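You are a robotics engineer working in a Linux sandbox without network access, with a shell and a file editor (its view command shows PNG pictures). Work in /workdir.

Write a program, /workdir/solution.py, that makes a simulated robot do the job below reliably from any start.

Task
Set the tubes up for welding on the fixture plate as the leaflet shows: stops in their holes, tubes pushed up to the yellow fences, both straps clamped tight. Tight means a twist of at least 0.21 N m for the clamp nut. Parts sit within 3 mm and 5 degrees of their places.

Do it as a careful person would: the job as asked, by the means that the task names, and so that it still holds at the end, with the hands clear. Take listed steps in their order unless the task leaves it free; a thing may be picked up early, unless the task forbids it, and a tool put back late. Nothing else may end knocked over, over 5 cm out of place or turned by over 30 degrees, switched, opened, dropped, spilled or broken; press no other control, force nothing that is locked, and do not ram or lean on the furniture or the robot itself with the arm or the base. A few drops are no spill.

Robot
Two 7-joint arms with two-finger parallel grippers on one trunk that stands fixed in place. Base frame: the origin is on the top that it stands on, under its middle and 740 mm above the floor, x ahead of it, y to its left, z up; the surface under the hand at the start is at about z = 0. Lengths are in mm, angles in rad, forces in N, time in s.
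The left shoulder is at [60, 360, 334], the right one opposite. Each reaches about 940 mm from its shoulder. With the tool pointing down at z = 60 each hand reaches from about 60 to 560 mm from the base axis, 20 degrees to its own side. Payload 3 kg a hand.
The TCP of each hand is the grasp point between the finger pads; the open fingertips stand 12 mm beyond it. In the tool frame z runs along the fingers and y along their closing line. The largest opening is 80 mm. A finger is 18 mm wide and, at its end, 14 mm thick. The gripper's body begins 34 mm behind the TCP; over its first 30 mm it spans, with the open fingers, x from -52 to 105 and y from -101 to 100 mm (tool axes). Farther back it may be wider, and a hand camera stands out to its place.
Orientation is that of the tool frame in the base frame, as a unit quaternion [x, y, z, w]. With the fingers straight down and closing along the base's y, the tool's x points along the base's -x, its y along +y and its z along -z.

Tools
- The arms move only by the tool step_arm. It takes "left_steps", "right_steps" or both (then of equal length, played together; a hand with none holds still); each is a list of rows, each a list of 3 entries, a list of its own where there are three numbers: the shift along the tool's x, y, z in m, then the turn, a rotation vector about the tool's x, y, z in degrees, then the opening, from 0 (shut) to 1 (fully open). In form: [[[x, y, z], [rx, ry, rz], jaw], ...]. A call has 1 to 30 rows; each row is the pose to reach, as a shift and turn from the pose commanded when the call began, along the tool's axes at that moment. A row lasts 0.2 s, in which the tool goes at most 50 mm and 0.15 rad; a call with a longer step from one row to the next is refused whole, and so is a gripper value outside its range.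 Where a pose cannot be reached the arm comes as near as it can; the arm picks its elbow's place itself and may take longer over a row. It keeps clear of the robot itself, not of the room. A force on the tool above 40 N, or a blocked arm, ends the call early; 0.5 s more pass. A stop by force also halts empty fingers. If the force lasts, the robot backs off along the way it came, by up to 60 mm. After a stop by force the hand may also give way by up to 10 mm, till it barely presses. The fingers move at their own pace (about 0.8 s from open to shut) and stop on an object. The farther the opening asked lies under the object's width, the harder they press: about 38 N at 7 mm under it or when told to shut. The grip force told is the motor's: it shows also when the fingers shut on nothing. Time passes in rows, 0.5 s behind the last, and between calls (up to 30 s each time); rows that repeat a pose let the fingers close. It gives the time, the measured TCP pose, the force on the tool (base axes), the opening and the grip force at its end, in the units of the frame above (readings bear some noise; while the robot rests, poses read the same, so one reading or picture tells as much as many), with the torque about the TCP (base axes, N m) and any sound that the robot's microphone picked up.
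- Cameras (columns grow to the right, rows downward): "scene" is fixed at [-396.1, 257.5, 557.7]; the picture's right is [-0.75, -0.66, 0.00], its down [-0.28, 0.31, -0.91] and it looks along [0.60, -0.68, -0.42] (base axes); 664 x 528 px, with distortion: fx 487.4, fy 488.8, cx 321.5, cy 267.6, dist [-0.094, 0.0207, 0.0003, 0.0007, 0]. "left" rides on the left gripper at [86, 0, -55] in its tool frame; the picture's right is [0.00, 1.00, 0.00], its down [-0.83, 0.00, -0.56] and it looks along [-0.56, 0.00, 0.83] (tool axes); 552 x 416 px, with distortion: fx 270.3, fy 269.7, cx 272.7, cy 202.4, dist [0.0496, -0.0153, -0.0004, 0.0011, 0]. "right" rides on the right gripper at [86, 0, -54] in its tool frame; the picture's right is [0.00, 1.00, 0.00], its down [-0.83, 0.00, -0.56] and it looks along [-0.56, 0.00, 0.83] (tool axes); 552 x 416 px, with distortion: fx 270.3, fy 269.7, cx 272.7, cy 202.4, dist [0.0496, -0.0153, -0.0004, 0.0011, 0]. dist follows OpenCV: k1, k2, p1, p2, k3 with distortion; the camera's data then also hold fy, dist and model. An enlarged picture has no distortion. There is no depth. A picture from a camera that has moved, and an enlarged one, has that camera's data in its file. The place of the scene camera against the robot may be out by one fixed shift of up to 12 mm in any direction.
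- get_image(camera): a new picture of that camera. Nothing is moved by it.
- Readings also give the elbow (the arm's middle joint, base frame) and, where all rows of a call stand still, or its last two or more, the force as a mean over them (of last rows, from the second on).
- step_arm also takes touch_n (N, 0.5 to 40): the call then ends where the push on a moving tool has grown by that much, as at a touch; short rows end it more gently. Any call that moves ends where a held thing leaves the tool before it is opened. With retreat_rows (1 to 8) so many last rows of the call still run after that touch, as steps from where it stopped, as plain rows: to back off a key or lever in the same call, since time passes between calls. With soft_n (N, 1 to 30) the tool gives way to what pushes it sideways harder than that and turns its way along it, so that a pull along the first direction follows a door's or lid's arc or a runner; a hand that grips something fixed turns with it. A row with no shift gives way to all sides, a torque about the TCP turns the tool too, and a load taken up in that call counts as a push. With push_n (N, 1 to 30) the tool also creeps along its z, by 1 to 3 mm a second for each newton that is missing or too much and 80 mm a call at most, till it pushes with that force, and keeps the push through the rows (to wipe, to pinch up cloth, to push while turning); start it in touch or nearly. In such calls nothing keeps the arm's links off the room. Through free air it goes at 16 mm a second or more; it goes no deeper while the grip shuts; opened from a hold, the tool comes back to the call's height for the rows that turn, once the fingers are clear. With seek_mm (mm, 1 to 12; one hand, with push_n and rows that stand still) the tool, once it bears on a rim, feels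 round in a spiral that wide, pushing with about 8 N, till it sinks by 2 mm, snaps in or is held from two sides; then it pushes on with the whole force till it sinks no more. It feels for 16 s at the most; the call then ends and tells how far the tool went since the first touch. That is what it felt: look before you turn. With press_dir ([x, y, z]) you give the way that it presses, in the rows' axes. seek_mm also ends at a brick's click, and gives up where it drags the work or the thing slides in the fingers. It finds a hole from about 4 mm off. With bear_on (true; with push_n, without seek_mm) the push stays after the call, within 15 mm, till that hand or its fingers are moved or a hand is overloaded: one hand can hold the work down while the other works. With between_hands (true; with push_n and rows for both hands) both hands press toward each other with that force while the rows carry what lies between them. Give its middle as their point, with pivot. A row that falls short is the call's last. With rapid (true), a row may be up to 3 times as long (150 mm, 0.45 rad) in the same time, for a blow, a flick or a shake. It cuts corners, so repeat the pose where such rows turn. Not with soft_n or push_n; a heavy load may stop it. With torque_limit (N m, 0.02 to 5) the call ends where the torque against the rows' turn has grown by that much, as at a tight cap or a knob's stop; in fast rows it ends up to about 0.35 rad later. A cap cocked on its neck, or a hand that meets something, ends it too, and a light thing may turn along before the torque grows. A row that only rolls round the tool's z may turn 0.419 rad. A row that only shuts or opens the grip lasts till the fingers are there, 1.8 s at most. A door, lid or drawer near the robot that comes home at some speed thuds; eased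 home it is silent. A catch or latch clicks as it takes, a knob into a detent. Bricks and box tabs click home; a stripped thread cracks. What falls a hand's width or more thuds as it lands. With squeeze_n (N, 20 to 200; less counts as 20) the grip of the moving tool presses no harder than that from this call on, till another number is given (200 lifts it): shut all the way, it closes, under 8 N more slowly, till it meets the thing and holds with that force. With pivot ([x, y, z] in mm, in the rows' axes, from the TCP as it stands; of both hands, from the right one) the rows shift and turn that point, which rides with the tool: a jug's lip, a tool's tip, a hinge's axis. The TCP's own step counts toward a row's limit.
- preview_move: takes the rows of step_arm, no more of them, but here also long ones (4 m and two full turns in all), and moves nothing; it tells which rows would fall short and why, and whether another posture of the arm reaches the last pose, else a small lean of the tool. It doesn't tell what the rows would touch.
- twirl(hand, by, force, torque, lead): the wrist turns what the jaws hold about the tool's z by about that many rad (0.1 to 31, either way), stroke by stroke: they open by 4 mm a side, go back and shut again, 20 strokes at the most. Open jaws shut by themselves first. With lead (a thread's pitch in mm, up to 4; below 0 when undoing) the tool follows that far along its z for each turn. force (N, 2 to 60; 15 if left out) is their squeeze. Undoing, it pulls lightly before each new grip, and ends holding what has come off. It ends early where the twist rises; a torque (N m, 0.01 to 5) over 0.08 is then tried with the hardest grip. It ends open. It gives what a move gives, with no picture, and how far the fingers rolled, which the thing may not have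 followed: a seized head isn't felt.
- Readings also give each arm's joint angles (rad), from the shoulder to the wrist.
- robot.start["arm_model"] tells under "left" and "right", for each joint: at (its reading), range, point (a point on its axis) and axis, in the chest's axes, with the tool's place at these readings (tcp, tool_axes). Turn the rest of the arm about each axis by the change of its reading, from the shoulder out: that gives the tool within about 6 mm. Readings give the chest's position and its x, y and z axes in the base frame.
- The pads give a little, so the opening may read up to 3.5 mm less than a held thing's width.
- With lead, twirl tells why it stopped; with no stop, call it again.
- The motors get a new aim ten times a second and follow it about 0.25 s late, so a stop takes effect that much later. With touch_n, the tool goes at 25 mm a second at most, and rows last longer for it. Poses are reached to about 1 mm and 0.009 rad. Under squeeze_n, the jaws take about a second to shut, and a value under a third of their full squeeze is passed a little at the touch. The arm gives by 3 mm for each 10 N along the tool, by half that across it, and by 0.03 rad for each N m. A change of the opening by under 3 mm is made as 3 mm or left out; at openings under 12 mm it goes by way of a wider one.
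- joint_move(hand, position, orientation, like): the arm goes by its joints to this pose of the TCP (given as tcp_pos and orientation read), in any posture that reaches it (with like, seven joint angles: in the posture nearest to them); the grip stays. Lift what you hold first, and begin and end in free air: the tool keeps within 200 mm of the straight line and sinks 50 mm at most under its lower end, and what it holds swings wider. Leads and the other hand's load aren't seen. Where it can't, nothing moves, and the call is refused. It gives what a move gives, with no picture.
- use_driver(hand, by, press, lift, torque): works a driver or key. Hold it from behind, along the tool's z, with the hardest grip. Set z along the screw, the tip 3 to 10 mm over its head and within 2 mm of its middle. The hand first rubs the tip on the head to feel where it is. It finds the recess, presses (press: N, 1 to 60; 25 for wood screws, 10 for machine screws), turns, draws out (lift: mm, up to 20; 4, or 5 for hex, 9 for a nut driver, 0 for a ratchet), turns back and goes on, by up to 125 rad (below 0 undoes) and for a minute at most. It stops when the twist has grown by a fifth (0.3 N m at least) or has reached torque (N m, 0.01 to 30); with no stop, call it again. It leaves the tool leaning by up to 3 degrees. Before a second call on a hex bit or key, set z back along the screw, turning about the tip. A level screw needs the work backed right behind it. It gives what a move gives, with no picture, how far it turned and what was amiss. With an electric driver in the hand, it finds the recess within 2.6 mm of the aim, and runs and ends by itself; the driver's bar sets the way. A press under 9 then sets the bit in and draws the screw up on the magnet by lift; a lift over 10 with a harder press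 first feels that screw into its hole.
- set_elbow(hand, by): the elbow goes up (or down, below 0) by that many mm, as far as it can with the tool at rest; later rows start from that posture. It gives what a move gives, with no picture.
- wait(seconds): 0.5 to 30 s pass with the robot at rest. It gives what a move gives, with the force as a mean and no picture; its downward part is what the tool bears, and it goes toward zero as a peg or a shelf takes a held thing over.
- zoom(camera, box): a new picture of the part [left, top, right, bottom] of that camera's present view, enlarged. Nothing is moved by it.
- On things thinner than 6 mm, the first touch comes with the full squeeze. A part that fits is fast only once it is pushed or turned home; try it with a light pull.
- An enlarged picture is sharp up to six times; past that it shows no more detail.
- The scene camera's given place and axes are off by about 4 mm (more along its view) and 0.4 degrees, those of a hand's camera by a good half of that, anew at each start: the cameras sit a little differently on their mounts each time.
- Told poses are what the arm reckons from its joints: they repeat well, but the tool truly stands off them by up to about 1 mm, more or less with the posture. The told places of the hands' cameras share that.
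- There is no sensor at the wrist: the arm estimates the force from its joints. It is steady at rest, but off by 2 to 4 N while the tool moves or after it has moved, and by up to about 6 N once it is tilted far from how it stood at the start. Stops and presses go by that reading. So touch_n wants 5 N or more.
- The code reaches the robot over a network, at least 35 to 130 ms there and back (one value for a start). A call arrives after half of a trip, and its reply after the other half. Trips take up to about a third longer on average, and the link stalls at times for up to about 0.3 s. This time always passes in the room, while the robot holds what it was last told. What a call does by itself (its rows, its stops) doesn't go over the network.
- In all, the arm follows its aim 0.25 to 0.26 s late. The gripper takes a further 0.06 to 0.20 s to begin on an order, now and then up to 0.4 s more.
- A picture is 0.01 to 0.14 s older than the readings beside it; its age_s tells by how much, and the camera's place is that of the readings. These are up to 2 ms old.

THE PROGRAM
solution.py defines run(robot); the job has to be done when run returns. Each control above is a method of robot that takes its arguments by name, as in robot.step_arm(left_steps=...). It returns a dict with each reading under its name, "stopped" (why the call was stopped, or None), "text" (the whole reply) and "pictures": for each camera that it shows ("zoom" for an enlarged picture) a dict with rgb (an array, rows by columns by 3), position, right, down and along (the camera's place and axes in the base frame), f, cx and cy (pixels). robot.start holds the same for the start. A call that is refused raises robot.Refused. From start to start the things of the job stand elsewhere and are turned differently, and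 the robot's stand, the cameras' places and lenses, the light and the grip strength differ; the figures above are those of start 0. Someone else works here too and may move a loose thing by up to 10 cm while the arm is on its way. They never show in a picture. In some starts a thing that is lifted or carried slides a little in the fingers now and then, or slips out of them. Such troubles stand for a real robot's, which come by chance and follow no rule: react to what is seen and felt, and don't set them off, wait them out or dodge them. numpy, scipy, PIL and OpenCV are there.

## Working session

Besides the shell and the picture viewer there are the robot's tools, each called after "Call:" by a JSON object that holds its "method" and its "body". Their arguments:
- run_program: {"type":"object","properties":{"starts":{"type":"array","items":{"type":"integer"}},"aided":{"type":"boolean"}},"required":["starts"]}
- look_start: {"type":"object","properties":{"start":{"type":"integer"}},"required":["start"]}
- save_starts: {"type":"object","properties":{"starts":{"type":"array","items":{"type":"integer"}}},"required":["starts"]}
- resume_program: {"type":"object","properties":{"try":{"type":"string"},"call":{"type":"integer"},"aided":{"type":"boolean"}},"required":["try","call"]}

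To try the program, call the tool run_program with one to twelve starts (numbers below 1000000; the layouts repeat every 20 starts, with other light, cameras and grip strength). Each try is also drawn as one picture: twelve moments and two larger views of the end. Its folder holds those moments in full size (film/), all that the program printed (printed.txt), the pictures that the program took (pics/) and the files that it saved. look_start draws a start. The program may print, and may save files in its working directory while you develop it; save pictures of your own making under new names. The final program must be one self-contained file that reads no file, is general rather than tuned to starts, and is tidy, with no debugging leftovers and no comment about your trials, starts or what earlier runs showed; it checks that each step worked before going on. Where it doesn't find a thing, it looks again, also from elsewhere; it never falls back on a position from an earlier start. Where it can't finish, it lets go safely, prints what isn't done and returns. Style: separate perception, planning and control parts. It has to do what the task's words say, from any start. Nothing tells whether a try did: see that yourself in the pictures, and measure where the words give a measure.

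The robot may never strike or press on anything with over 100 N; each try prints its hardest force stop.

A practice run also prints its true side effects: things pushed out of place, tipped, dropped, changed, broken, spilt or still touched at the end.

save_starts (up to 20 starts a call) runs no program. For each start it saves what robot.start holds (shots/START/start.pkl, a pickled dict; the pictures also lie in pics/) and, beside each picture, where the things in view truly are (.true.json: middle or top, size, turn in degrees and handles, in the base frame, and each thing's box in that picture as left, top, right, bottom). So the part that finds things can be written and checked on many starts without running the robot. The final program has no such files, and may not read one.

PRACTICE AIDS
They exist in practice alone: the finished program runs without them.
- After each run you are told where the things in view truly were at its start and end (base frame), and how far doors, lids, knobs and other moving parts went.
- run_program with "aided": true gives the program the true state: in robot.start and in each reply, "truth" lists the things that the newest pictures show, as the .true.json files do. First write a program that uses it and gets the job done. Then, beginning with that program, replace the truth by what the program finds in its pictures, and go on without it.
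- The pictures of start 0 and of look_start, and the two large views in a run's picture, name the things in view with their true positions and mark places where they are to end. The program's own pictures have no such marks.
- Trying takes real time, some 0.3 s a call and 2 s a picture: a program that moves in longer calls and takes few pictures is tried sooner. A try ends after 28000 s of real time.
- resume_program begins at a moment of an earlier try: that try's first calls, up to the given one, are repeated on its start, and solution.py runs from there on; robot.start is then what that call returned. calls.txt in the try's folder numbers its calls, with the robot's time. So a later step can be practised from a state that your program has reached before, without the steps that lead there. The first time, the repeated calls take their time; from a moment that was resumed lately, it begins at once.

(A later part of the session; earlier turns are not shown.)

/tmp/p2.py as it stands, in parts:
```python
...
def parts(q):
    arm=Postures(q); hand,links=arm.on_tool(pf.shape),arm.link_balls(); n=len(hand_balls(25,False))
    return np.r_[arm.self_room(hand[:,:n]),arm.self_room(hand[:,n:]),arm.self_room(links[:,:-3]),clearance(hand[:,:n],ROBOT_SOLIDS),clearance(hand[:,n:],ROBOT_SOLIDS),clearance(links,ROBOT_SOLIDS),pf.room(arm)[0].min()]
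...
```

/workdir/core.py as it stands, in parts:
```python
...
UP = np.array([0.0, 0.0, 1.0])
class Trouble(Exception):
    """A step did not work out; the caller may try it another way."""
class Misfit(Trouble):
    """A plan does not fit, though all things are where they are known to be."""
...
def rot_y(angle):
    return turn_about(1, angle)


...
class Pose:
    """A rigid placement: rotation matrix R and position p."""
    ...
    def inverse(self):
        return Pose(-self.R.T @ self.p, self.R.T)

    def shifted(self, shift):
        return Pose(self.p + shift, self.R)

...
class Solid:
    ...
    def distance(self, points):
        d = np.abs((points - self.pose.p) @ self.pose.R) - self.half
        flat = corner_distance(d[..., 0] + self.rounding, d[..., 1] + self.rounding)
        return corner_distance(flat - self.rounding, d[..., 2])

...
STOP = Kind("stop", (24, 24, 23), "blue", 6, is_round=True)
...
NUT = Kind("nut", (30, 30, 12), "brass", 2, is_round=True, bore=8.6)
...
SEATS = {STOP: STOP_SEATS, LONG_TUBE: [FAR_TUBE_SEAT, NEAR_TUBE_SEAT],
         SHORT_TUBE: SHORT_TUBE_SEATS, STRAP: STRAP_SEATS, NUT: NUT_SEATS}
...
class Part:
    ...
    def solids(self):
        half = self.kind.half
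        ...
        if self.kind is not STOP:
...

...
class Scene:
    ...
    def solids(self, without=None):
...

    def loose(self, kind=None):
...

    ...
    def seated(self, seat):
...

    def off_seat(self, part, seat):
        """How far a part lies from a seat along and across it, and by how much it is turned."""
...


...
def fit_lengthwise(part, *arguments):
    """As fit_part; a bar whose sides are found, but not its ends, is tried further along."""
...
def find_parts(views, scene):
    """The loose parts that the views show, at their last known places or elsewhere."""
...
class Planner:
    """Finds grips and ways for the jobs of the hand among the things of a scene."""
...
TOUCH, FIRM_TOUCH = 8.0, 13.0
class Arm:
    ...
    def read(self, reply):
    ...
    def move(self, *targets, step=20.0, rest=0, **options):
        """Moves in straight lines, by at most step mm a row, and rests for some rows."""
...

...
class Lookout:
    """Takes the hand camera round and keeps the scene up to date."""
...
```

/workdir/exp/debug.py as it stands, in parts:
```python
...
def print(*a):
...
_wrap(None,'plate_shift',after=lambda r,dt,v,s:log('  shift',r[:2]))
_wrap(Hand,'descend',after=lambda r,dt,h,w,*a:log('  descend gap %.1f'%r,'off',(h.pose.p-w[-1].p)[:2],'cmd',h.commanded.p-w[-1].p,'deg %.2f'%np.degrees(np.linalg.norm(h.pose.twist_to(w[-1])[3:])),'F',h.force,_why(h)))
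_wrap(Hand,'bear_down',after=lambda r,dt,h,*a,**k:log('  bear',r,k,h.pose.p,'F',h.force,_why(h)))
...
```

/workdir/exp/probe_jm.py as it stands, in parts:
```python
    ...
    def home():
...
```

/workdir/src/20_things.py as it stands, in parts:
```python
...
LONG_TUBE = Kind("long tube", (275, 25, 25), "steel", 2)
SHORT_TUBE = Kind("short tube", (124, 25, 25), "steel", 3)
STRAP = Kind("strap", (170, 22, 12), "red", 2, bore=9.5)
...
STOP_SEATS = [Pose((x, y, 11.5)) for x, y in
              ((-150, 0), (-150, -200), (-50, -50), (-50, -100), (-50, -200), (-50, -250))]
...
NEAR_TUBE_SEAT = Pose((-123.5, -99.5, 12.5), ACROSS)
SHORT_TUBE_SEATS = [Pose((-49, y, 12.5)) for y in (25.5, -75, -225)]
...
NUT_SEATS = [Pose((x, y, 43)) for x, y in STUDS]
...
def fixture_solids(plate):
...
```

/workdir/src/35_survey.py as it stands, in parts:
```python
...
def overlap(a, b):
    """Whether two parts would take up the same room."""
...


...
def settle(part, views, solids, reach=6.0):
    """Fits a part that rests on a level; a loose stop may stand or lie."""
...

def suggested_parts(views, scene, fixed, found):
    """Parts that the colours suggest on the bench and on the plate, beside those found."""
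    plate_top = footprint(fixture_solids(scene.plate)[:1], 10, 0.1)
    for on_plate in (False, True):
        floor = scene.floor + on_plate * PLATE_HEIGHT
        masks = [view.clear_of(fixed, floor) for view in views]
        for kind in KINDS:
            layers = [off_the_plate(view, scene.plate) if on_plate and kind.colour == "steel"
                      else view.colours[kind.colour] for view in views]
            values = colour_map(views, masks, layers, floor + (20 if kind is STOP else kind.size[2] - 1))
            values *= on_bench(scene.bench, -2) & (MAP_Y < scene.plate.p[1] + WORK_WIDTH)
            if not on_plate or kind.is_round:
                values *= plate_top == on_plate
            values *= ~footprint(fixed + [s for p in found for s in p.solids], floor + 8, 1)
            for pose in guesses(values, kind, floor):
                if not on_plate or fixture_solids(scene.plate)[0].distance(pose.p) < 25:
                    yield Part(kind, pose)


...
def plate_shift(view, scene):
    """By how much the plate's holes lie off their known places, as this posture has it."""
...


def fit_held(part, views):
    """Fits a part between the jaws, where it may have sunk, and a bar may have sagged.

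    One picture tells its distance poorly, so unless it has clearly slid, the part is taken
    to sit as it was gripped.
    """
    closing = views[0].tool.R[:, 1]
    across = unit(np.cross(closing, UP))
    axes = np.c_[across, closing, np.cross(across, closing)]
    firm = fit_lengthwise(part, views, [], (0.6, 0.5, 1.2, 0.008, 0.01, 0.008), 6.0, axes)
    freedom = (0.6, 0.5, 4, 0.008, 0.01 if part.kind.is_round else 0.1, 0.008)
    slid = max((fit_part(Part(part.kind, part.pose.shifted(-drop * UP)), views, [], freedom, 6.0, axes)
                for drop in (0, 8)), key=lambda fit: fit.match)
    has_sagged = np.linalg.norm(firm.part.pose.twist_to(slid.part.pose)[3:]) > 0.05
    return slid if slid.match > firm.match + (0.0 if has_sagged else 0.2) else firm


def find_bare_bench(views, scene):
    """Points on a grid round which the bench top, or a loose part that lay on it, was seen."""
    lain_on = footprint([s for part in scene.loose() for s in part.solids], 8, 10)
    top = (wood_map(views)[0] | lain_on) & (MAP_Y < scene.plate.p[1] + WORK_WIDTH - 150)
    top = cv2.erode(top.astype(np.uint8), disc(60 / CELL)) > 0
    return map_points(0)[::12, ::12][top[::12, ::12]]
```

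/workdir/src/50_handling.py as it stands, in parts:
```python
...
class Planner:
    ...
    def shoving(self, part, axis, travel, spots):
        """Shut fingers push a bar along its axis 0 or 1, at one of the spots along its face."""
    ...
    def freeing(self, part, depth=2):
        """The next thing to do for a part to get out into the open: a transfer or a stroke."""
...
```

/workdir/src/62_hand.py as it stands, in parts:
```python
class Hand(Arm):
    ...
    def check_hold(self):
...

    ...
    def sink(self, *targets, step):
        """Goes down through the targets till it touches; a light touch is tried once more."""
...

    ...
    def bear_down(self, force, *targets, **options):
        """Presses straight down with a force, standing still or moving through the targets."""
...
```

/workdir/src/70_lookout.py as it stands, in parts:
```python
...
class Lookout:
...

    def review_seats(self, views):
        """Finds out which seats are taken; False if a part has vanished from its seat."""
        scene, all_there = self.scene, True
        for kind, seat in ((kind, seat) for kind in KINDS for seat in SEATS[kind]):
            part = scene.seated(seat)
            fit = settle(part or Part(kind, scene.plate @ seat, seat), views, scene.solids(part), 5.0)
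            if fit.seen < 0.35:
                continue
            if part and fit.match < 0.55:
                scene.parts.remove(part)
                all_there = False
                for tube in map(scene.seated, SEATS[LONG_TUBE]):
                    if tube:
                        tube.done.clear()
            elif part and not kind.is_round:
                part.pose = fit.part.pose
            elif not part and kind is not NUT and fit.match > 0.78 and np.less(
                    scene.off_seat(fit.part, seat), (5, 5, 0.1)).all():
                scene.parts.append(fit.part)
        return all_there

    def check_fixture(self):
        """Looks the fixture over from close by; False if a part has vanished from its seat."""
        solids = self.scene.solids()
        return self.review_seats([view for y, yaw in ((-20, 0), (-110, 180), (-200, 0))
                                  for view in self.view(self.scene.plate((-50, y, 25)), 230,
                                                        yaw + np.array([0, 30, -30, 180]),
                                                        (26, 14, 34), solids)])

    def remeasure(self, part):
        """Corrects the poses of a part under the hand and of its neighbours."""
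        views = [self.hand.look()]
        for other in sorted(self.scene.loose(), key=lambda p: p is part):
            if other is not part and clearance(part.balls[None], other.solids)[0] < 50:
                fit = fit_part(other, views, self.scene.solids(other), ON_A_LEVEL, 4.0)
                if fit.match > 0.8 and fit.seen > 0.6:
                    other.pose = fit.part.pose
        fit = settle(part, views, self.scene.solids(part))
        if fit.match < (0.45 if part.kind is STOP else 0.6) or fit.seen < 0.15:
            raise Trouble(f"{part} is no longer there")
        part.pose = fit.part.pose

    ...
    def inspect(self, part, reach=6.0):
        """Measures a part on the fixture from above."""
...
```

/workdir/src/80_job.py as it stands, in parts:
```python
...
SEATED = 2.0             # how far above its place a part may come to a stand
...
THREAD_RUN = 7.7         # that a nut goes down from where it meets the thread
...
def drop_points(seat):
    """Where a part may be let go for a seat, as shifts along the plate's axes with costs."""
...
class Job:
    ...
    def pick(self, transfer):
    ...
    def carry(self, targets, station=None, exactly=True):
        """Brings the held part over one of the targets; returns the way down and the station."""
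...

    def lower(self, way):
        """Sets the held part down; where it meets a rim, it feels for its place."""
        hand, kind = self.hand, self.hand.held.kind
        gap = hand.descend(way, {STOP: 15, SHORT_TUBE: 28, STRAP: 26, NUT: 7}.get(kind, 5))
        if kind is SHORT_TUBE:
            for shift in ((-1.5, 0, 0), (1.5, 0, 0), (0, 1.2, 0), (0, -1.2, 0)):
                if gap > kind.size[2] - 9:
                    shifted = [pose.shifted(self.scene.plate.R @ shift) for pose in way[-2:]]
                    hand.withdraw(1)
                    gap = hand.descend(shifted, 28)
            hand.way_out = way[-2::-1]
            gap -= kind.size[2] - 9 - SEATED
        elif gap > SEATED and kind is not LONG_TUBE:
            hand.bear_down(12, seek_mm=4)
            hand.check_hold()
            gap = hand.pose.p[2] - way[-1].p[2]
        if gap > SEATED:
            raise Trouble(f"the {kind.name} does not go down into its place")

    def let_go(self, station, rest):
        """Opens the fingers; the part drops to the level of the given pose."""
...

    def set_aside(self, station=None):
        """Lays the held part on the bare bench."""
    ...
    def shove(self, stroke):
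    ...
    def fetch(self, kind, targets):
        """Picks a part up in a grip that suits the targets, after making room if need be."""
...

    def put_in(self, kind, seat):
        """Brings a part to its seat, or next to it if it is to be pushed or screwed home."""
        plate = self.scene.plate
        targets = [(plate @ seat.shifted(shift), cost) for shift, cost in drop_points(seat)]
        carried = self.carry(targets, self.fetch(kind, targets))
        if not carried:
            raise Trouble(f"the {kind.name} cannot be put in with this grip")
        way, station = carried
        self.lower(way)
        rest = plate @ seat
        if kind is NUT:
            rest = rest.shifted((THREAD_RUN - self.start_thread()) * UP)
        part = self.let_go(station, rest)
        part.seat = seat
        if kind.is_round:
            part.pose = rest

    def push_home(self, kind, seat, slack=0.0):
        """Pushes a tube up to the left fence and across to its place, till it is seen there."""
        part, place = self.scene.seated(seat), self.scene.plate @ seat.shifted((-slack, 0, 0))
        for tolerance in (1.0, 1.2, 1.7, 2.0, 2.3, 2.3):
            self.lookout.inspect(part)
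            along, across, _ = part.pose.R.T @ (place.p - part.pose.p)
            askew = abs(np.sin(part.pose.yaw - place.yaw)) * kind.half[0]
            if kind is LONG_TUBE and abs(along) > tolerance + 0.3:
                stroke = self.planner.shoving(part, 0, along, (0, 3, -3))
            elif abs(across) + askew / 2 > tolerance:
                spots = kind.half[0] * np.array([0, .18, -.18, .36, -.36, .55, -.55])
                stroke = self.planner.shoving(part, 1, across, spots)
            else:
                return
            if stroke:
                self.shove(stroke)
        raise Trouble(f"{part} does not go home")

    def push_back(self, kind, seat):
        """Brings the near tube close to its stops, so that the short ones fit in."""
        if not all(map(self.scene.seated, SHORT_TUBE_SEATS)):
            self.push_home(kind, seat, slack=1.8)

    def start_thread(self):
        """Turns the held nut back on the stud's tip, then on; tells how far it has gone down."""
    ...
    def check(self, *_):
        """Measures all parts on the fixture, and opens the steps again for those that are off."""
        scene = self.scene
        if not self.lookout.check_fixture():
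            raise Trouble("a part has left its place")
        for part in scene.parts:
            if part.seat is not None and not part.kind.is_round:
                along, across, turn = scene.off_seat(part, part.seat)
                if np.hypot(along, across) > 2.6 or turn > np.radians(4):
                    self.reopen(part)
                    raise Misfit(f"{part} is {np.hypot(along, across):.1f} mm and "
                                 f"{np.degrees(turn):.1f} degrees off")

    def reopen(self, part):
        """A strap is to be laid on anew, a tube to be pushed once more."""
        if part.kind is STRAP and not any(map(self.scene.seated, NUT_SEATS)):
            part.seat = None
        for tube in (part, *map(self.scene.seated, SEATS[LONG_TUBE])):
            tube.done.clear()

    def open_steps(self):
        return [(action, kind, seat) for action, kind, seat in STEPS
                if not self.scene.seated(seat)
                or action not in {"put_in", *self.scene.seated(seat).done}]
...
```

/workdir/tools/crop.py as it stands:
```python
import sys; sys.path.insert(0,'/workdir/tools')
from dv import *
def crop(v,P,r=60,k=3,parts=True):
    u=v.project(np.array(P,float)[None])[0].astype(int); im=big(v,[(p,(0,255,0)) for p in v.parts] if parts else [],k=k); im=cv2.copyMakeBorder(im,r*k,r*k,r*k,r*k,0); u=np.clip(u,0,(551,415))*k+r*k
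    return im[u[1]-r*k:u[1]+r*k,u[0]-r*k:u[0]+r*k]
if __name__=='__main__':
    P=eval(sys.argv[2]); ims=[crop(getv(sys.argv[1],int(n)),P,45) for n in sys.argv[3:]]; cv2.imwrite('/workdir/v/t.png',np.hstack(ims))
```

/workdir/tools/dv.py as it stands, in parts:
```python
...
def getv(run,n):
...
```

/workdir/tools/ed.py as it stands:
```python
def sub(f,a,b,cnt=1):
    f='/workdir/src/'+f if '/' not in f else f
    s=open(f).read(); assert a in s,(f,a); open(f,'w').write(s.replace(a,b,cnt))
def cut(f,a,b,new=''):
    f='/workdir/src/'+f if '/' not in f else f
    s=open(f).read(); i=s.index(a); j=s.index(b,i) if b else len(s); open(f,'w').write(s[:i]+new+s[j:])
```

```bash
cd /workdir; export OMP_NUM_THREADS=1; cat > /tmp/e2.py <<'E'
exec(open('tools/ed.py').read())
cut('src/35_survey.py','    has_sagged =','def find_bare_bench','''    return slid if slid.match > firm.match + 0.3 else firm


''')
sub('src/35_survey.py','''def suggested_parts''','''def fit_aslant(part, views, solids, rises):
    """Fits a part that may sit higher than it should; a bar is tried with either end raised."""
    kind = part.kind
    freedom = (20, 20, 4, 1e-4, 1e-4 if kind.is_round else 0.08, 0.3)
    lifts = [Pose((0, 0, abs(rise) / 2), rot_y(np.arcsin(rise / kind.size[0])))
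             for rise in rises if not (rise and kind.is_round)]
    return [fit_lengthwise(Part(kind, part.pose @ lift, part.seat), views, solids, freedom, 6.0, part.pose.R)
            for lift in lifts]


def unseated(part, views, scene):
    """The fit of a part that close views show to be raised out of its seat, or None."""
    fits = fit_aslant(part, views, scene.solids(part), (0, 12, -12, 25, -25))
    fit = max(fits, key=lambda fit: fit.match + 0.1 * (fit is fits[0]))
    ends = fit.part.pose(np.outer((1, -1), part.kind.half * (1, 0, 0)))
    rise = (scene.plate @ part.seat).inverse()(ends)[:, 2].max()
    is_out = rise > 7 or (part.kind is STOP and
                          (rise > 2.5 or np.hypot(*scene.off_seat(fit.part, part.seat)[:2]) > 2.5))
    return fit if is_out and fit.match > 0.65 and fit.seen > 0.5 else None


def suggested_parts''')
cut('src/70_lookout.py','    def review_seats','    def remeasure','''    def review_seats(self, views):
        """Finds out which seats are taken; False if a part has left its seat."""
        scene, all_there = self.scene, True
        for kind, seat in ((kind, seat) for kind in KINDS for seat in SEATS[kind]):
            part = scene.seated(seat)
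            fit = settle(part or Part(kind, scene.plate @ seat, seat), views, scene.solids(part), 5.0)
            if fit.seen < 0.35:
                continue
            if part and fit.match < (0.3 if kind is NUT else 0.55):
                scene.unseat(part)
                all_there = False
            elif part and not kind.is_round:
                part.pose = fit.part.pose
            elif not part and kind is not NUT and fit.match > 0.78 and np.less(
                    scene.off_seat(fit.part, seat), (5, 5, 0.1)).all() and not any(
                    overlap(fit.part, other) for other in scene.loose() if other.is_raised):
                scene.parts.append(fit.part)
        return all_there

    def check_fixture(self):
        """Looks the fixture over from close by, for parts that are not down in their seats."""
        scene = self.scene
        views = [view for y, yaw in ((-20, 0), (-110, 180), (-200, 0))
                 for view in self.view(scene.plate((-50, y, 25)), 230, yaw + np.array([0, 30, -30, 180]),
                                       (26, 14, 34), scene.solids())]
        for view in views:
            view.camera = view.camera.shifted(-plate_shift(view, scene))
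        for part in scene.parts:
            fit = part.seat and part.kind is not NUT and len(views) > 1 and unseated(part, views, scene)
            if fit:
                part.pose, part.is_raised = fit.part.pose, True
                scene.unseat(part)
                raise Misfit(f"{part} is not down in its place")
        if not self.review_seats(views):
            raise Trouble("a part has left its place")

''')
E
echo
```

```text
(no output)
```

```bash
cd /workdir; export OMP_NUM_THREADS=1; python3 - <<'E'
s=open('/tmp/e2.py').read()
s=s.replace(""" and not any(
                    overlap(fit.part, other) for other in scene.loose() if other.is_raised):""",":")
s=s.replace("part.pose, part.is_raised = fit.part.pose, True","part.pose = fit.part.pose")
s+='''
sub('src/20_things.py',"""    def off_seat(""","""    def unseat(self, part):
        \\"\\"\\"The part counts as loose again, and the long tubes are to be pushed anew.\\"\\"\\"
        part.seat = None
        for other in filter(None, (part, *map(self.seated, SEATS[LONG_TUBE]))):
            other.done.clear()

    def is_on_plate(self, part):
        return fixture_solids(self.plate)[0].distance(part.pose.p * (1, 1, 0) + 10 * UP) < 0

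    def off_seat(""")
sub('src/70_lookout.py',"""        if fit.match > 0.5:
            hand.held""","""        if fit.match > (0.4 if part.kind is STOP else 0.5):
            hand.held""")
sub('src/70_lookout.py',"""        if fit.match < (0.45 if part.kind is STOP else 0.6) or fit.seen < 0.15:""","""        if fit.match < (0.25 if part.seat else 0.45 if part.kind is STOP else 0.6) or fit.seen < 0.15:""")
cut('src/62_hand.py','    def sink(','    def withdraw','''+"'''"+'''    def sink(self, *targets, step, insist):
        """Goes down through the targets till it touches; if it insists, it tries once more."""
        return self.move(*targets, step=step, rest=1, touch_n=TOUCH) or insist and self.move(
            *(pose for pose in targets[:-1] if pose.p[2] < self.pose.p[2] - 1), targets[-1],
            step=min(step, 3), rest=1, touch_n=FIRM_TOUCH)

    def descend(self, way, pause=4.0, insist=True):
        """Follows a way down, and tells by how much it ended above the last pose.

        Shortly before the end it pauses, and corrects for how far it is off there.
        """
        self.way_out = way[-2::-1]
        if self.sink(*way[:-1], way[-1].shifted(pause * UP), step=5, insist=True):
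            wanted = way[-1] @ self.pose.inverse() @ self.commanded
            self.sink(wanted.shifted(pause * UP), wanted, step=2.5, insist=insist)
        self.check_hold()
        return self.pose.p[2] - way[-1].p[2]

'''+"'''"+''')
cut('src/80_job.py','    def lower(','    def let_go','''+"'''"+'''    def lower(self, way):
        """Sets the held part down, and tells whether it is deep enough to be let go.

        A part with a pin or a bore feels for its place where it meets a rim. A tube that is
        forced would wedge.
        """
        hand, kind = self.hand, self.hand.held.kind
        pause, allowed = LOWERING[kind]
        gap = hand.descend(way, pause, insist=kind is not SHORT_TUBE)
        if gap > allowed and kind.colour != "steel":
            hand.bear_down(12, seek_mm=4)
            hand.check_hold()
            gap = hand.pose.p[2] - way[-1].p[2]
        return gap <= allowed

'''+"'''"+''')
sub('src/80_job.py',"""THREAD_LEAD = 1.25
""","""OVERSHOOT = 1.2          # of a push against a fence
SLACK = 1.9              # of the near tube, while the short ones go in
THREAD_LEAD = 1.25
""")
sub('src/80_job.py',"""
STEPS = (""","""
# How far above its place a part is when it may first touch, and when it may be let go.
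LOWERING = {STOP: (15, SEATED), LONG_TUBE: (9, 8), SHORT_TUBE: (28, 16), STRAP: (26, 5), NUT: (7, SEATED)}

STEPS = (""")
sub('src/80_job.py',"""("push_back", LONG_TUBE, NEAR_TUBE_SEAT)]
         + [("put_in", SHORT_TUBE, seat) for seat in SHORT_TUBE_SEATS]
         + [(""","""("push_back", LONG_TUBE, NEAR_TUBE_SEAT)]
         + [("put_in", SHORT_TUBE, seat) for seat in SHORT_TUBE_SEATS]
         + [("look_over", LONG_TUBE, NEAR_TUBE_SEAT),
            (""")
sub('src/80_job.py',"""[((-1, -0.8, z), z / 2)""","""[((-1.1, -0.8, z), z / 2)""")
sub('src/80_job.py',"""[((-1, 0, 0), 0.0)]""","""[((-1.1, 0, 0), 0.0)]""")
sub('src/80_job.py',"""        hand.bear_down(12)
        hand.bear_down(12, way[3])""","""        hand.bear_down(16)
        hand.bear_down(16, way[3])""")
sub('src/80_job.py',"def shove(self, stroke):","def shove(self, stroke, beyond=OVERSHOOT):")
sub('src/80_job.py',"shifted(1.2 * heading)","shifted(beyond * heading)")
sub('src/80_job.py',"""            parts = self.scene.loose(kind)
""","""            parts = self.scene.loose(kind)
            parts = list(filter(self.scene.is_on_plate, parts)) or parts
""")
cut('src/80_job.py','    def put_in(','    def start_thread','''+"'''"+'''    def put_in(self, kind, seat):
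        """Brings a part to its seat, or next to it if it is to be pushed or screwed home."""
        plate = self.scene.plate
        self.make_way(kind, seat)
        targets = [(plate @ seat.shifted(shift), cost) for shift, cost in drop_points(seat)]
        station = self.fetch(kind, targets)
        for along in (0, -0.8, 0.8, 0) if kind is SHORT_TUBE else (0,):
            carried = self.carry(targets, station)
            if not carried:
                raise Trouble(f"the {kind.name} cannot be put in with this grip")
            way, station = carried
            if self.lower([pose.shifted(along * plate.R[:, 0]) for pose in way]):
                break
        else:
            raise Trouble(f"the {kind.name} does not go down into its place")
        rest = plate @ seat
        if kind is NUT:
            rest = rest.shifted((THREAD_RUN - self.start_thread()) * UP)
        part = self.let_go(station, rest)
        part.seat = seat
        if kind.is_round:
            part.pose = rest

    def make_way(self, kind, seat):
        """Takes stray parts off the plate, and the near tube off a stop's hole."""
        scene = self.scene
        for part in filter(scene.is_on_plate, scene.loose()):
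            transfer = part.kind is not kind and self.planner.freeing(part, 0)
            if transfer:
                self.pick(transfer)
                self.set_aside(transfer.place)
        if seat in STOP_SEATS[:2] and scene.seated(NEAR_TUBE_SEAT):
            self.push_home(LONG_TUBE, NEAR_TUBE_SEAT)

    def push_home(self, kind, seat, only_along=False):
        """Pushes a tube up to the left fence and across to its place, till it is seen there."""
        part, place = self.scene.seated(seat), self.scene.plate @ seat
        for tolerance in (1.0, 1.2, 1.7, 2.0, 2.3, 2.3):
            self.lookout.inspect(part)
            along, across, _ = part.pose.R.T @ (place.p - part.pose.p)
            askew = abs(np.sin(part.pose.yaw - place.yaw)) * kind.half[0]
            if kind is LONG_TUBE and abs(along) > tolerance + 0.3:
                stroke = self.planner.shoving(part, 0, along)
            elif abs(across) + askew / 2 > tolerance and not only_along:
                stroke = self.planner.shoving(part, 1, across)
            else:
                return
            if stroke:
                self.shove(stroke)
        raise Trouble(f"{part} does not go home")

    def push_back(self, kind, seat):
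        """Brings the near tube close to its stops, so that the short ones fit in.

        A push against the stops would lift them. So the first stroke stays short, and the
        next ones make up for what is seen to be missing.
        """
        if all(map(self.scene.seated, SHORT_TUBE_SEATS)):
            return
        self.push_home(kind, seat, only_along=True)
        tube, plate, beyond = self.scene.seated(seat), self.scene.plate, None
        for _ in range(5):
            missing = plate.inverse()(tube.pose.p)[0] - seat.p[0] + SLACK
            if missing < 0.4:
                return self.look_over()
            beyond = -OVERSHOOT if beyond is None else min(beyond + missing, OVERSHOOT)
            stroke = self.planner.shoving(tube, 1, -missing * np.sign(tube.pose.R[:, 1] @ plate.R[:, 0]))
            if stroke:
                self.shove(stroke, beyond)
            self.lookout.inspect(tube)
        raise Trouble(f"{tube} does not go back to its stops")

'''+"'''"+''')
cut('src/80_job.py','    def check(self','        for part in scene.parts:','''+"'''"+'''    def look_over(self, *_):
        self.lookout.check_fixture()

    def check(self, *_):
        """Measures all parts on the fixture, and opens the steps again for those that are off."""
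        scene = self.scene
        self.look_over()
'''+"'''"+''')
sub('src/50_handling.py','def shoving(self, part, axis, travel, spots):','def shoving(self, part, axis, travel):')
sub('src/50_handling.py',"""axis 0 or 1, at one of the spots along its face.\\"\\"\\"
        half, sign = part.kind.half, np.sign(travel)
""","""axis 0 or 1, near the middle of its face.\\"\\"\\"
        half, sign = part.kind.half, np.sign(travel)
        spots = half[0] * np.array([0, .18, -.18, .36, -.36, .55, -.55]) if axis else (0, 3, -3)
""")
'''
open('/tmp/e2.py','w').write(s)
E
python3 /tmp/e2.py && sed -i 's/_wrap(Job,.shove.,lambda j,s:log(.shove.,/_wrap(Job,"shove",lambda j,s,*b:log("shove",b,/; s/after=lambda r,dt,h,w,\*a:log/after=lambda r,dt,h,w,*a,**k:log/' exp/debug.py && ./build.sh exp/debug.py && sed -n 14,32p src/80_job.py; cat tools/mock.py
```

```text
NUT_OPENING = 40.0
CLAMP_TWIST = 0.42       # N m
SLIPPING_TWIST = 0.28    # N m, asked for where the pads slip before that

# How far above its place a part is when it may first touch, and when it may be let go.
LOWERING = {STOP: (15, SEATED), LONG_TUBE: (9, 8), SHORT_TUBE: (28, 16), STRAP: (26, 5), NUT: (7, SEATED)}

STEPS = ([("put_in", STOP, seat) for seat in STOP_SEATS]
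         + [("put_in", LONG_TUBE, FAR_TUBE_SEAT), ("push_home", LONG_TUBE, FAR_TUBE_SEAT),
            ("put_in", LONG_TUBE, NEAR_TUBE_SEAT), ("push_back", LONG_TUBE, NEAR_TUBE_SEAT)]
         + [("put_in", SHORT_TUBE, seat) for seat in SHORT_TUBE_SEATS]
         + [("look_over", LONG_TUBE, NEAR_TUBE_SEAT),
            ("push_home", SHORT_TUBE, SHORT_TUBE_SEATS[0]), ("push_home", LONG_TUBE, NEAR_TUBE_SEAT),
            ("check", LONG_TUBE, NEAR_TUBE_SEAT)]
         + [("put_in", STRAP, seat) for seat in STRAP_SEATS] + [("check", STRAP, STRAP_SEATS[-1])]
         + [(action, NUT, seat) for seat in NUT_SEATS for action in ("put_in", "tighten")]
         + [("check", NUT, NUT_SEATS[-1])])


# offline run of the job with perfect perception and ideal motion: mock.py [-v] [-m] layouts (layout:seed with -m moves parts at random)
import sys,pickle,time; sys.path.insert(0,'/workdir')
import core; from core import *
exec(open('/workdir/exp/truth.py').read())
np.set_printoptions(precision=1,suppress=True,linewidth=170)
V='-v' in sys.argv; PATHS='-p' in sys.argv
def _pitch(t): return round(float(np.degrees(np.arccos(-t.R[2,2].clip(-1,1))*np.sign(t.R[2,0]))))
def _tool(t): return '(%.0f,%.0f,%.0f y%d p%d)'%(*t.p,np.degrees(np.arctan2(-t.R[0,1],t.R[1,1])),_pitch(t))
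class FakeHand(Hand):
    def __init__(s):
        s.joints=np.array([0,-0.3,0,2.2,0,1.2,0.]); s.pose=s.commanded=Postures(s.joints).tool(); s.opening=80.; s.held=None; s.way_out=[]; s.reply={'stopped':None}; s.left=0
    def goto(s,p):
        q=inverse_kinematics(p); q=q[posture_room(q,[])>-30] if len(q) else q
        if len(q): s.joints=q[joint_distance(q,s.joints).argmin()]
        s.pose=s.commanded=p
    def play(s,poses,**o):
        s.reply={'stopped':None}
        if 'torque_limit' in o:
            s.left+=1
            if J.scene.seated(J.step[2]) and J.scene.seated(J.step[2]).pose.p[2]<63.2: s.reply={'stopped':'torque'}; return False
        for p in poses[::3]+poses[-1:]: s.goto(p)
        return True
    def reaches(s,*t): return True
    def set_opening(s,o,**k): s.opening=max(o,30.) if o==0 and J.step[0]!='push_home' and J.step[0]!='push_back' else o
    def swing_to(s,q): s.joints=q; s.pose=s.commanded=Postures(q).tool(); return True
    def travel(s,st,solids):
        if PATHS: return Hand.travel(s,st,solids)
        s.withdraw(); s.opening=s.opening if s.held else st.opening; s.swing_to(st.postures[(st.costs+0.5*joint_distance(st.postures,s.joints)).argmin()])
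    def look(s): return None
class FakeLookout(Lookout):
    def first_survey(s): pass
    def survey(s,a=0): pass
    def remeasure(s,p): pass
    def measure_held(s,e): pass
    def review_seats(s,v):
        if len(v)<3: J.notes.append('views%d'%len(v))
        return True
    def inspect(s,part):
        if not s.view(part.pose.p,130+part.kind.size[0]/2.5,np.degrees(part.pose.yaw)+np.array([90,-90,60,-60,120,-120,0,180]),(26,14,34),s.scene.solids()): raise Trouble('no view')
core.plate_shift=lambda *a:np.zeros(3); core.rest_left_arm=lambda r:None
core.print=lambda *a:(J.notes.append(a[0][:90]) if not a[0].startswith(('The tubes are','Not done')) else None, V and print(*a))
class Mock(Job):
    def __init__(s,sc):
        s.robot=None; s.hand=FakeHand(); s.scene=sc; s.planner=Planner(sc); s.lookout=FakeLookout(s.hand,s.planner); s.notes=[]
    def open_steps(s):
        o=Job.open_steps(s); s.step=o and o[0]; return o
    def pick(s,t):
        if V: print('pick',t.part,'cost %.1f %.1f %.1f'%(t.grip.cost,t.pick.cost,t.place.cost),_tool(t.pick.tool),'->',_tool(t.place.tool),t.pick.opening,t.place.opening,'%.0fs'%(time.time()-t0),flush=True)
        elif t.cost>9 or not t.part.is_upright: s.notes.append('%s%s p%d>p%d c%.0f'%(t.part.kind.name[:2],'' if t.part.is_upright else 'L',_pitch(t.pick.tool),_pitch(t.place.tool),t.cost))
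        Job.pick(s,t)
    def set_aside(s,st=None): s.notes.append('aside:'+s.hand.held.kind.name[:5]); Job.set_aside(s,st)
    def drag(s,k):
        s.notes.append('drag:%s %d'%(k.part.kind.name[:5],np.linalg.norm(k.target.p-k.part.pose.p))); Job.drag(s,k)
    def tighten(s,k,seat):
        s.hand.left=0; Job.tighten(s,k,seat)
        if s.hand.left>15: s.notes.append('strokes%d'%s.hand.left)
    def recover(s,a):
        if len(s.notes)>4 and s.notes[-1]==s.notes[-2]: raise Trouble('stuck')
        Job.recover(s,a)
def scene_for(a):
    sc=true_scene(pickle.load(open(f'/workdir/data/{a.split(":")[0]}/things.pkl','rb'))); (n,b),(r,l)=sc.bench
    sc.bench=np.array([(0.,b-4),(r+4,l)])
    P=map_points(0)[::12,::12].reshape(-1,3); sc.bare=P[(P[:,0]>30)&(P[:,0]<b-34)&(P[:,1]>r+34)&(P[:,1]<sc.plate.p[1]+320)]
    if ':' in a:
        rng=np.random.default_rng(int(a.split(':')[1])*100+int(a.split(':')[0]))
        for p in [sc.loose(k)[rng.integers(k.count)] for k in (STOP,STOP,KINDS[rng.integers(1,5)],KINDS[rng.integers(1,5)])]:
            for _ in range(99):
                d=rot_z(rng.uniform(0,7))[:,0]*rng.uniform(30,100); q=Pose(p.pose.p+d,rot_z(rng.normal(0,.2))@p.pose.R)
                if p.kind is STOP and rng.random()<0.7: q=Pose((*q.p[:2],12),lying_axes(rng.uniform(0,7)))
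                B=Part(p.kind,q).balls
                if clearance(B[None],sc.solids(p)[1:]+ROBOT_BASES)[0]>4 and B[:,0].min()>15: p.pose=q; break
    return sc
if __name__=='__main__':
  for a in [x for x in sys.argv[1:] if x[0]!='-']:
    t0=time.time(); J=Mock(scene_for(a)); J.run()
    print(a,'OK' if not J.open_steps() else 'FAIL','%.0fs'%(time.time()-t0),'; '.join(dict.fromkeys(J.notes)) if J.open_steps() else '; '.join(J.notes),flush=True)
```

```bash
cd /workdir; export OMP_NUM_THREADS=1; cat > /tmp/e3.py <<'E'
exec(open('tools/ed.py').read())
cut('src/20_things.py','    def unseat(','    def is_on_plate','''    def reopen(self, part):
        """The steps for a part, and the pushes for the long tubes, are to be taken again."""
        for other in filter(None, (part, *map(self.seated, SEATS[LONG_TUBE]))):
            other.done.clear()

    def unseat(self, part):
        self.reopen(part)
        part.seat = None

''')
cut('src/80_job.py','    def reopen(','    def open_steps','')
sub('src/80_job.py',"""                    self.reopen(part)
""","""                    can_be_lifted = part.kind is STRAP and not any(map(scene.seated, NUT_SEATS))
                    (scene.unseat if can_be_lifted else scene.reopen)(part)
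""")
sub('src/80_job.py',"""        for _ in range(5):
            missing""","""        for _ in range(6):
            missing""")
sub('src/80_job.py',"min(beyond + missing, OVERSHOOT)","min(beyond + max(missing, 0.7), OVERSHOOT)")
E
python3 /tmp/e3.py; ./build.sh exp/debug.py; sed -i 's/    def review_seats(s,v):/    def check_fixture(s): pass\n    def review_seats(s,v):/' tools/mock.py; grep -n "stock\|PRINT" runs/029_start44/log.txt | cut -c1-120 | head -30; grep -n "stock\|== put_in strap" runs/029_start48/log.txt | cut -c1-120 | tail -14 | head -6; cat tools/tp.py | head -40
```

```text
1:  47 stock v12 84s [6, 2, 3, 2, 2] plate [ 365.53 -464.9    20.01] clutter []
143: 571 PRINT Looking again: a part has left its place.
145: 600 stock v55 12s [0, 0, 1, 3, 2] plate [ 365.53 -464.9    20.01] clutter []
147: 629 stock v61 22s [0, 0, 1, 2, 2] plate [ 365.53 -464.9    20.01] clutter []
178: 765 PRINT Looking again: the short tube sits askew in the fingers.
185: 806 stock v76 24s [0, 0, 1, 3, 2] plate [ 365.53 -464.9    20.01] clutter []
187: 848 stock v82 60s [0, 0, 1, 2, 2] plate [ 365.53 -464.9    20.01] clutter [[-32.0, -718.0, 62.0]]
206: 947 PRINT Looking again: a part has left its place.
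208: 977 stock v95 34s [0, 0, 0, 2, 2] plate [ 365.53 -464.9    20.01] clutter [[-32.0, -718.0, 62.0]]
210:1018 stock v101 43s [0, 0, 0, 2, 2] plate [ 365.53 -464.9    20.01] clutter [[-32.0, -718.0, 62.0]]
241:1163 PRINT Looking again: no loose short tube is to be seen.
243:1189 stock v114 34s [0, 0, 0, 2, 2] plate [ 365.53 -464.9    20.01] clutter []
245:1229 stock v120 53s [0, 0, 1, 3, 2] plate [ 365.53 -464.9    20.01] clutter []
264:1320 PRINT Looking again: a part has left its place.
266:1350 stock v133 26s [0, 0, 0, 3, 2] plate [ 365.53 -464.9    20.01] clutter []
268:1381 stock v139 33s [0, 0, 1, 2, 2] plate [ 365.53 -464.9    20.01] clutter []
301:1537 PRINT Looking again: the short tube at (316, -687) is no longer there.
303:1559 stock v153 17s [0, 0, 1, 3, 2] plate [ 365.53 -464.9    20.01] clutter []
305:1599 stock v159 20s [0, 0, 0, 2, 2] plate [ 365.53 -464.9    20.01] clutter [[-31.0, -718.0, 62.0]]
307:1599 PRINT Looking again: no loose short tube is to be seen.
309:1647 stock v165 11s [0, 0, 0, 2, 2] plate [ 365.53 -464.9    20.01] clutter [[-32.0, -717.0, 62.0]]
311:1687 stock v171 27s [0, 0, 1, 2, 2] plate [ 365.53 -464.9    20.01] clutter [[-32.0, -717.0, 62.0]]
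318:1721 PRINT Looking again: the short tube sits askew in the fingers.
323:1771 stock v180 11s [0, 0, 1, 2, 2] plate [ 365.53 -464.9    20.01] clutter []
327:1791 PRINT Looking again: the short tube at (326, -268) is no longer there.
329:1825 stock v187 11s [0, 0, 1, 3, 2] plate [ 365.53 -464.9    20.01] clutter []
331:1856 stock v193 19s [0, 0, 1, 2, 2] plate [ 365.53 -464.9    20.01] clutter []
350:1954 PRINT Looking again: a part has left its place.
352:1973 stock v206 11s [0, 0, 1, 3, 2] plate [ 365.53 -464.9    20.01] clutter []
354:2014 stock v212 19s [0, 0, 1, 3, 2] plate [ 365.53 -464.9    20.01] clutter [[-32.0, -718.0, 62.0]]
216:1024 stock v107 13s [0, 0, 0, 0, 1] plate [ 365.66 -364.89   20.09] clutter [[311.0, -257.0, 9.0], [461.0, -692.0, 1
218:1059 stock v113 52s [0, 0, 0, 0, 2] plate [ 365.66 -364.89   20.09] clutter [[462.0, -692.0, 13.0]]
219:1059 == put_in strap [ -50. -150.   31.] ck18
222:1102 stock v119 42s [0, 0, 0, 0, 2] plate [ 365.66 -364.89   20.09] clutter [[462.0, -692.0, 13.0]]
224:1142 stock v125 28s [0, 0, 0, 0, 2] plate [ 365.66 -364.89   20.09] clutter [[462.0, -692.0, 13.0], [-31.0, -636.0, 
225:1142 == put_in strap [ -50. -150.   31.] ck19
import sys,pickle,time,glob; sys.path.insert(0,'/workdir')
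from core import *
exec(open('/workdir/exp/truth.py').read())
np.set_printoptions(precision=1,suppress=True,linewidth=170)
def load_views(fs,mount=np.zeros(6),w=None):
    ps=[pickle.load(open(f,'rb')) for f in fs]; w=wood_chroma(ps[0]) if w is None else w
    return [View(p,Pose(p['tool_p'],p['tool_R']),p['opening'],w,mount) for p in ps]
def draw(v,parts=(),solids=(),k=2):
    im=cv2.resize(v.rgb[:,:,::-1].clip(0,255).astype(np.uint8),None,fx=k,fy=k,interpolation=cv2.INTER_CUBIC)
    m=cv2.resize(v.open,None,fx=k,fy=k); im[(m>0.2)&(m<0.8)]=(255,0,255)
    def dots(P,c):
        for u in (v.project(P)+0.5)*k-0.5:
            if 0<=u[0]<im.shape[1]-1 and 0<=u[1]<im.shape[0]-1: im[int(u[1]+.5),int(u[0]+.5)]=c
    for p in parts: dots(part_edges(p,v.eye).points,(0,255,0))
    for s in solids:
        h=np.minimum(s.half,2000)
        for kx in range(3):
            for a,b in itertools.product((1,-1),(1,-1)):
                P=np.zeros((200,3)); P[:,kx]=np.linspace(-1,1,200); P[:,(kx+1)%3]=a; P[:,(kx+2)%3]=b; dots(s.pose(P*h),(0,255,255))
    return im
def survey(s):
    d=sorted(glob.glob(f'/workdir/data2/{s}'))[-1]; num=lambda f:int(re.findall(r'\d+',f)[-1])
    t0=time.time(); A=load_views(sorted(glob.glob(d+'/[sc]*.pkl'),key=num)); V=A[:6]; th=pickle.load(open(f'/workdir/data/{int(s)%20}/things.pkl','rb')); T=true_scene(th)
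    plate=find_plate(V); mount,plate=calibrate(A,plate); ms=[measure_holes(v,plate,fixture_solids(plate),2) for v in A[6:]]; n='%.2f'%max(np.abs((m-plate(k)).mean(0)).max() if len(k) else 9 for k,m in ms)
    for v in A: v.camera=v.told.nudged(mount)
    sc=Scene(plate); sc.bench=find_bench(V); blk=find_block(V,plate)
    sc.furniture=fixture_solids(plate)+wall_solids(sc.bench)+[blk]
    lf=find_leaflets(V,sc.bench,sc.furniture+ROBOT_BASES); sc.furniture+=lf; t1=time.time()
    sc.parts=find_parts(V,sc); t2=time.time()
    sc.clutter=find_clutter(V,sc.bench,sc.solids()[1:]+ROBOT_BASES)
    tl=[x for x in T.furniture if abs(x.half[2]-153)<1]
    print(s,'t %.0f %.0f %.0f'%(t1-t0,t2-t1,time.time()-t2),'n',n,'plate',plate.p-T.plate.p,'wall %.1f back %.0f'%(sc.bench[1][0]-T.bench[1][0],sc.bench[0][1]-T.bench[0][1]),'blk',(blk.pose.p-T.furniture[10].pose.p)[:2],
      'leaf',[((x.pose.p-min(tl,key=lambda y:np.linalg.norm(y.pose.p-x.pose.p)).pose.p)[:2].round().astype(int).tolist(),int(x.half[1]*2)) for x in lf[::2]],end=' ')
    errs=[]; used=set()
    for t in T.parts:
        c=[p for p in sc.parts if p.kind is t.kind and np.linalg.norm(p.pose.p-t.pose.p)<9]
        if not c: print('\n   MISSING',t,end=''); continue
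        used.add(c[0]); errs.append(np.linalg.norm(c[0].pose.p-t.pose.p))
        if t.kind is STOP and c[0].pose.R[:,2]@t.pose.R[:,2]<0.97: print('\n   AXIS',t,c[0].pose.R[:,2],end='')
    for p in sc.parts:
```

```bash
cd /workdir; export OMP_NUM_THREADS=1; cat > tools/rs.py <<'E'
# rs.py RUN FIRST LAST [-f] : repeats review + find_parts on saved views (-f forgets the loose parts)
import sys; sys.path.insert(0,'/workdir/tools')
from dv import *; from ck import ck; import core
def scene_at(run,n):
    sc=ck(run,1); v=getv(run,n); sc.parts=v.parts; sc.clutter=[]
    for p in sc.parts:
        if p.seat: p.seat=min(SEATS[p.kind],key=lambda s:np.linalg.norm(((sc.plate@s).p-p.pose.p)*(1,.3,1)))
    return sc
def show(p): return '%s%s r%.0f t%.0f y%.0f'%(p.kind.name[:5],p.pose.p.round().astype(int).tolist(),np.degrees(np.arcsin(p.pose.R[2,1])),np.degrees(np.arcsin(p.pose.R[2,0])),np.degrees(p.pose.yaw))
def redo(run,a,b,forget=False):
    sc=scene_at(run,a); V=[getv(run,k) for k in range(a,b+1)]; t=time.time()
    if forget: sc.parts=[p for p in sc.parts if p.seat]
    L=Lookout(None,Planner(sc)); r=L.review_seats(V); sc.parts=[p for p in sc.parts if p.seat]+find_parts(V,sc)
    print(run,a,b,r,'%.0fs'%(time.time()-t),[sum(p.kind is k for p in sc.parts) for k in KINDS],'; '.join(show(p) for p in sc.loose() if '-a' in sys.argv or p.kind is not NUT)); return sc,V
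if __name__=='__main__': redo(sys.argv[1],int(sys.argv[2]),int(sys.argv[3]),'-f' in sys.argv)
E
for a in "50 55" "90 95" "128 133" "201 206"; do python3 tools/rs.py 029_start44 $a; done; python3 tools/rs.py 029_start48 78 83 -a;  python3 tools/rs.py 029_start48 102 107 -a
```

```text
029_start44 50 55 True 11s [6, 2, 3, 3, 2] strap[267, -755, 6] r-0 t0 y-0; strap[94, -655, 6] r0 t-0 y102; short[299, -685, 33] r-0 t0 y177; strap[274, -756, 26] r-0 t0 y-0
029_start44 90 95 True 10s [6, 2, 2, 2, 2] strap[267, -755, 6] r-0 t0 y0; strap[94, -655, 6] r0 t-0 y102
029_start44 128 133 True 10s [6, 2, 2, 3, 2] strap[267, -756, 6] r-0 t0 y-0; strap[94, -655, 6] r0 t-0 y102; strap[269, -756, 26] r-0 t-0 y0
029_start44 201 206 True 10s [6, 2, 3, 3, 2] strap[267, -755, 6] r-0 t0 y0; strap[94, -655, 6] r0 t-0 y102; short[317, -688, 33] r0 t-0 y-1; strap[273, -754, 26] r-0 t-0 y0
029_start48 78 83 True 11s [6, 2, 3, 1, 1] nut[450, -563, 6] r0 t0 y-0
029_start48 102 107 True 12s [6, 2, 3, 1, 1] nut[450, -563, 6] r0 t0 y-0
```

```bash
cd /workdir; export OMP_NUM_THREADS=1; cat > /tmp/m1.py <<'E'
import sys; sys.path.insert(0,'/workdir/tools')
from crop import *
a=[crop(getv('029_start44',n),(290,-700,30),70,2,False) for n in (50,51,52,90,91)]
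b=[crop(getv('029_start48',n),(470,-680,10),70,2,False) for n in (78,79,80,81,103)]
cv2.imwrite('/workdir/v/t.png',np.vstack([np.hstack(a),np.hstack(b)]))
E
python3 /tmp/m1.py; grep "stock" runs/029_start48/log.txt | cut -c1-60 | head -8
```

```text
  48 stock v12 79s [6, 2, 3, 2, 2] plate [ 365.66 -364.89   
 216 stock v27 14s [2, 2, 3, 2, 1] plate [ 365.66 -364.89   
 249 stock v33 24s [2, 2, 3, 2, 2] plate [ 365.66 -364.89   
 392 stock v46 23s [0, 2, 3, 2, 2] plate [ 365.66 -364.89   
 879 stock v83 34s [0, 0, 0, 0, 1] plate [ 365.66 -364.89   
 910 stock v89 66s [0, 0, 0, 0, 2] plate [ 365.66 -364.89   
 951 stock v95 31s [0, 0, 0, 0, 2] plate [ 365.66 -364.89   
 984 stock v101 50s [0, 0, 0, 0, 2] plate [ 365.66 -364.89  
```

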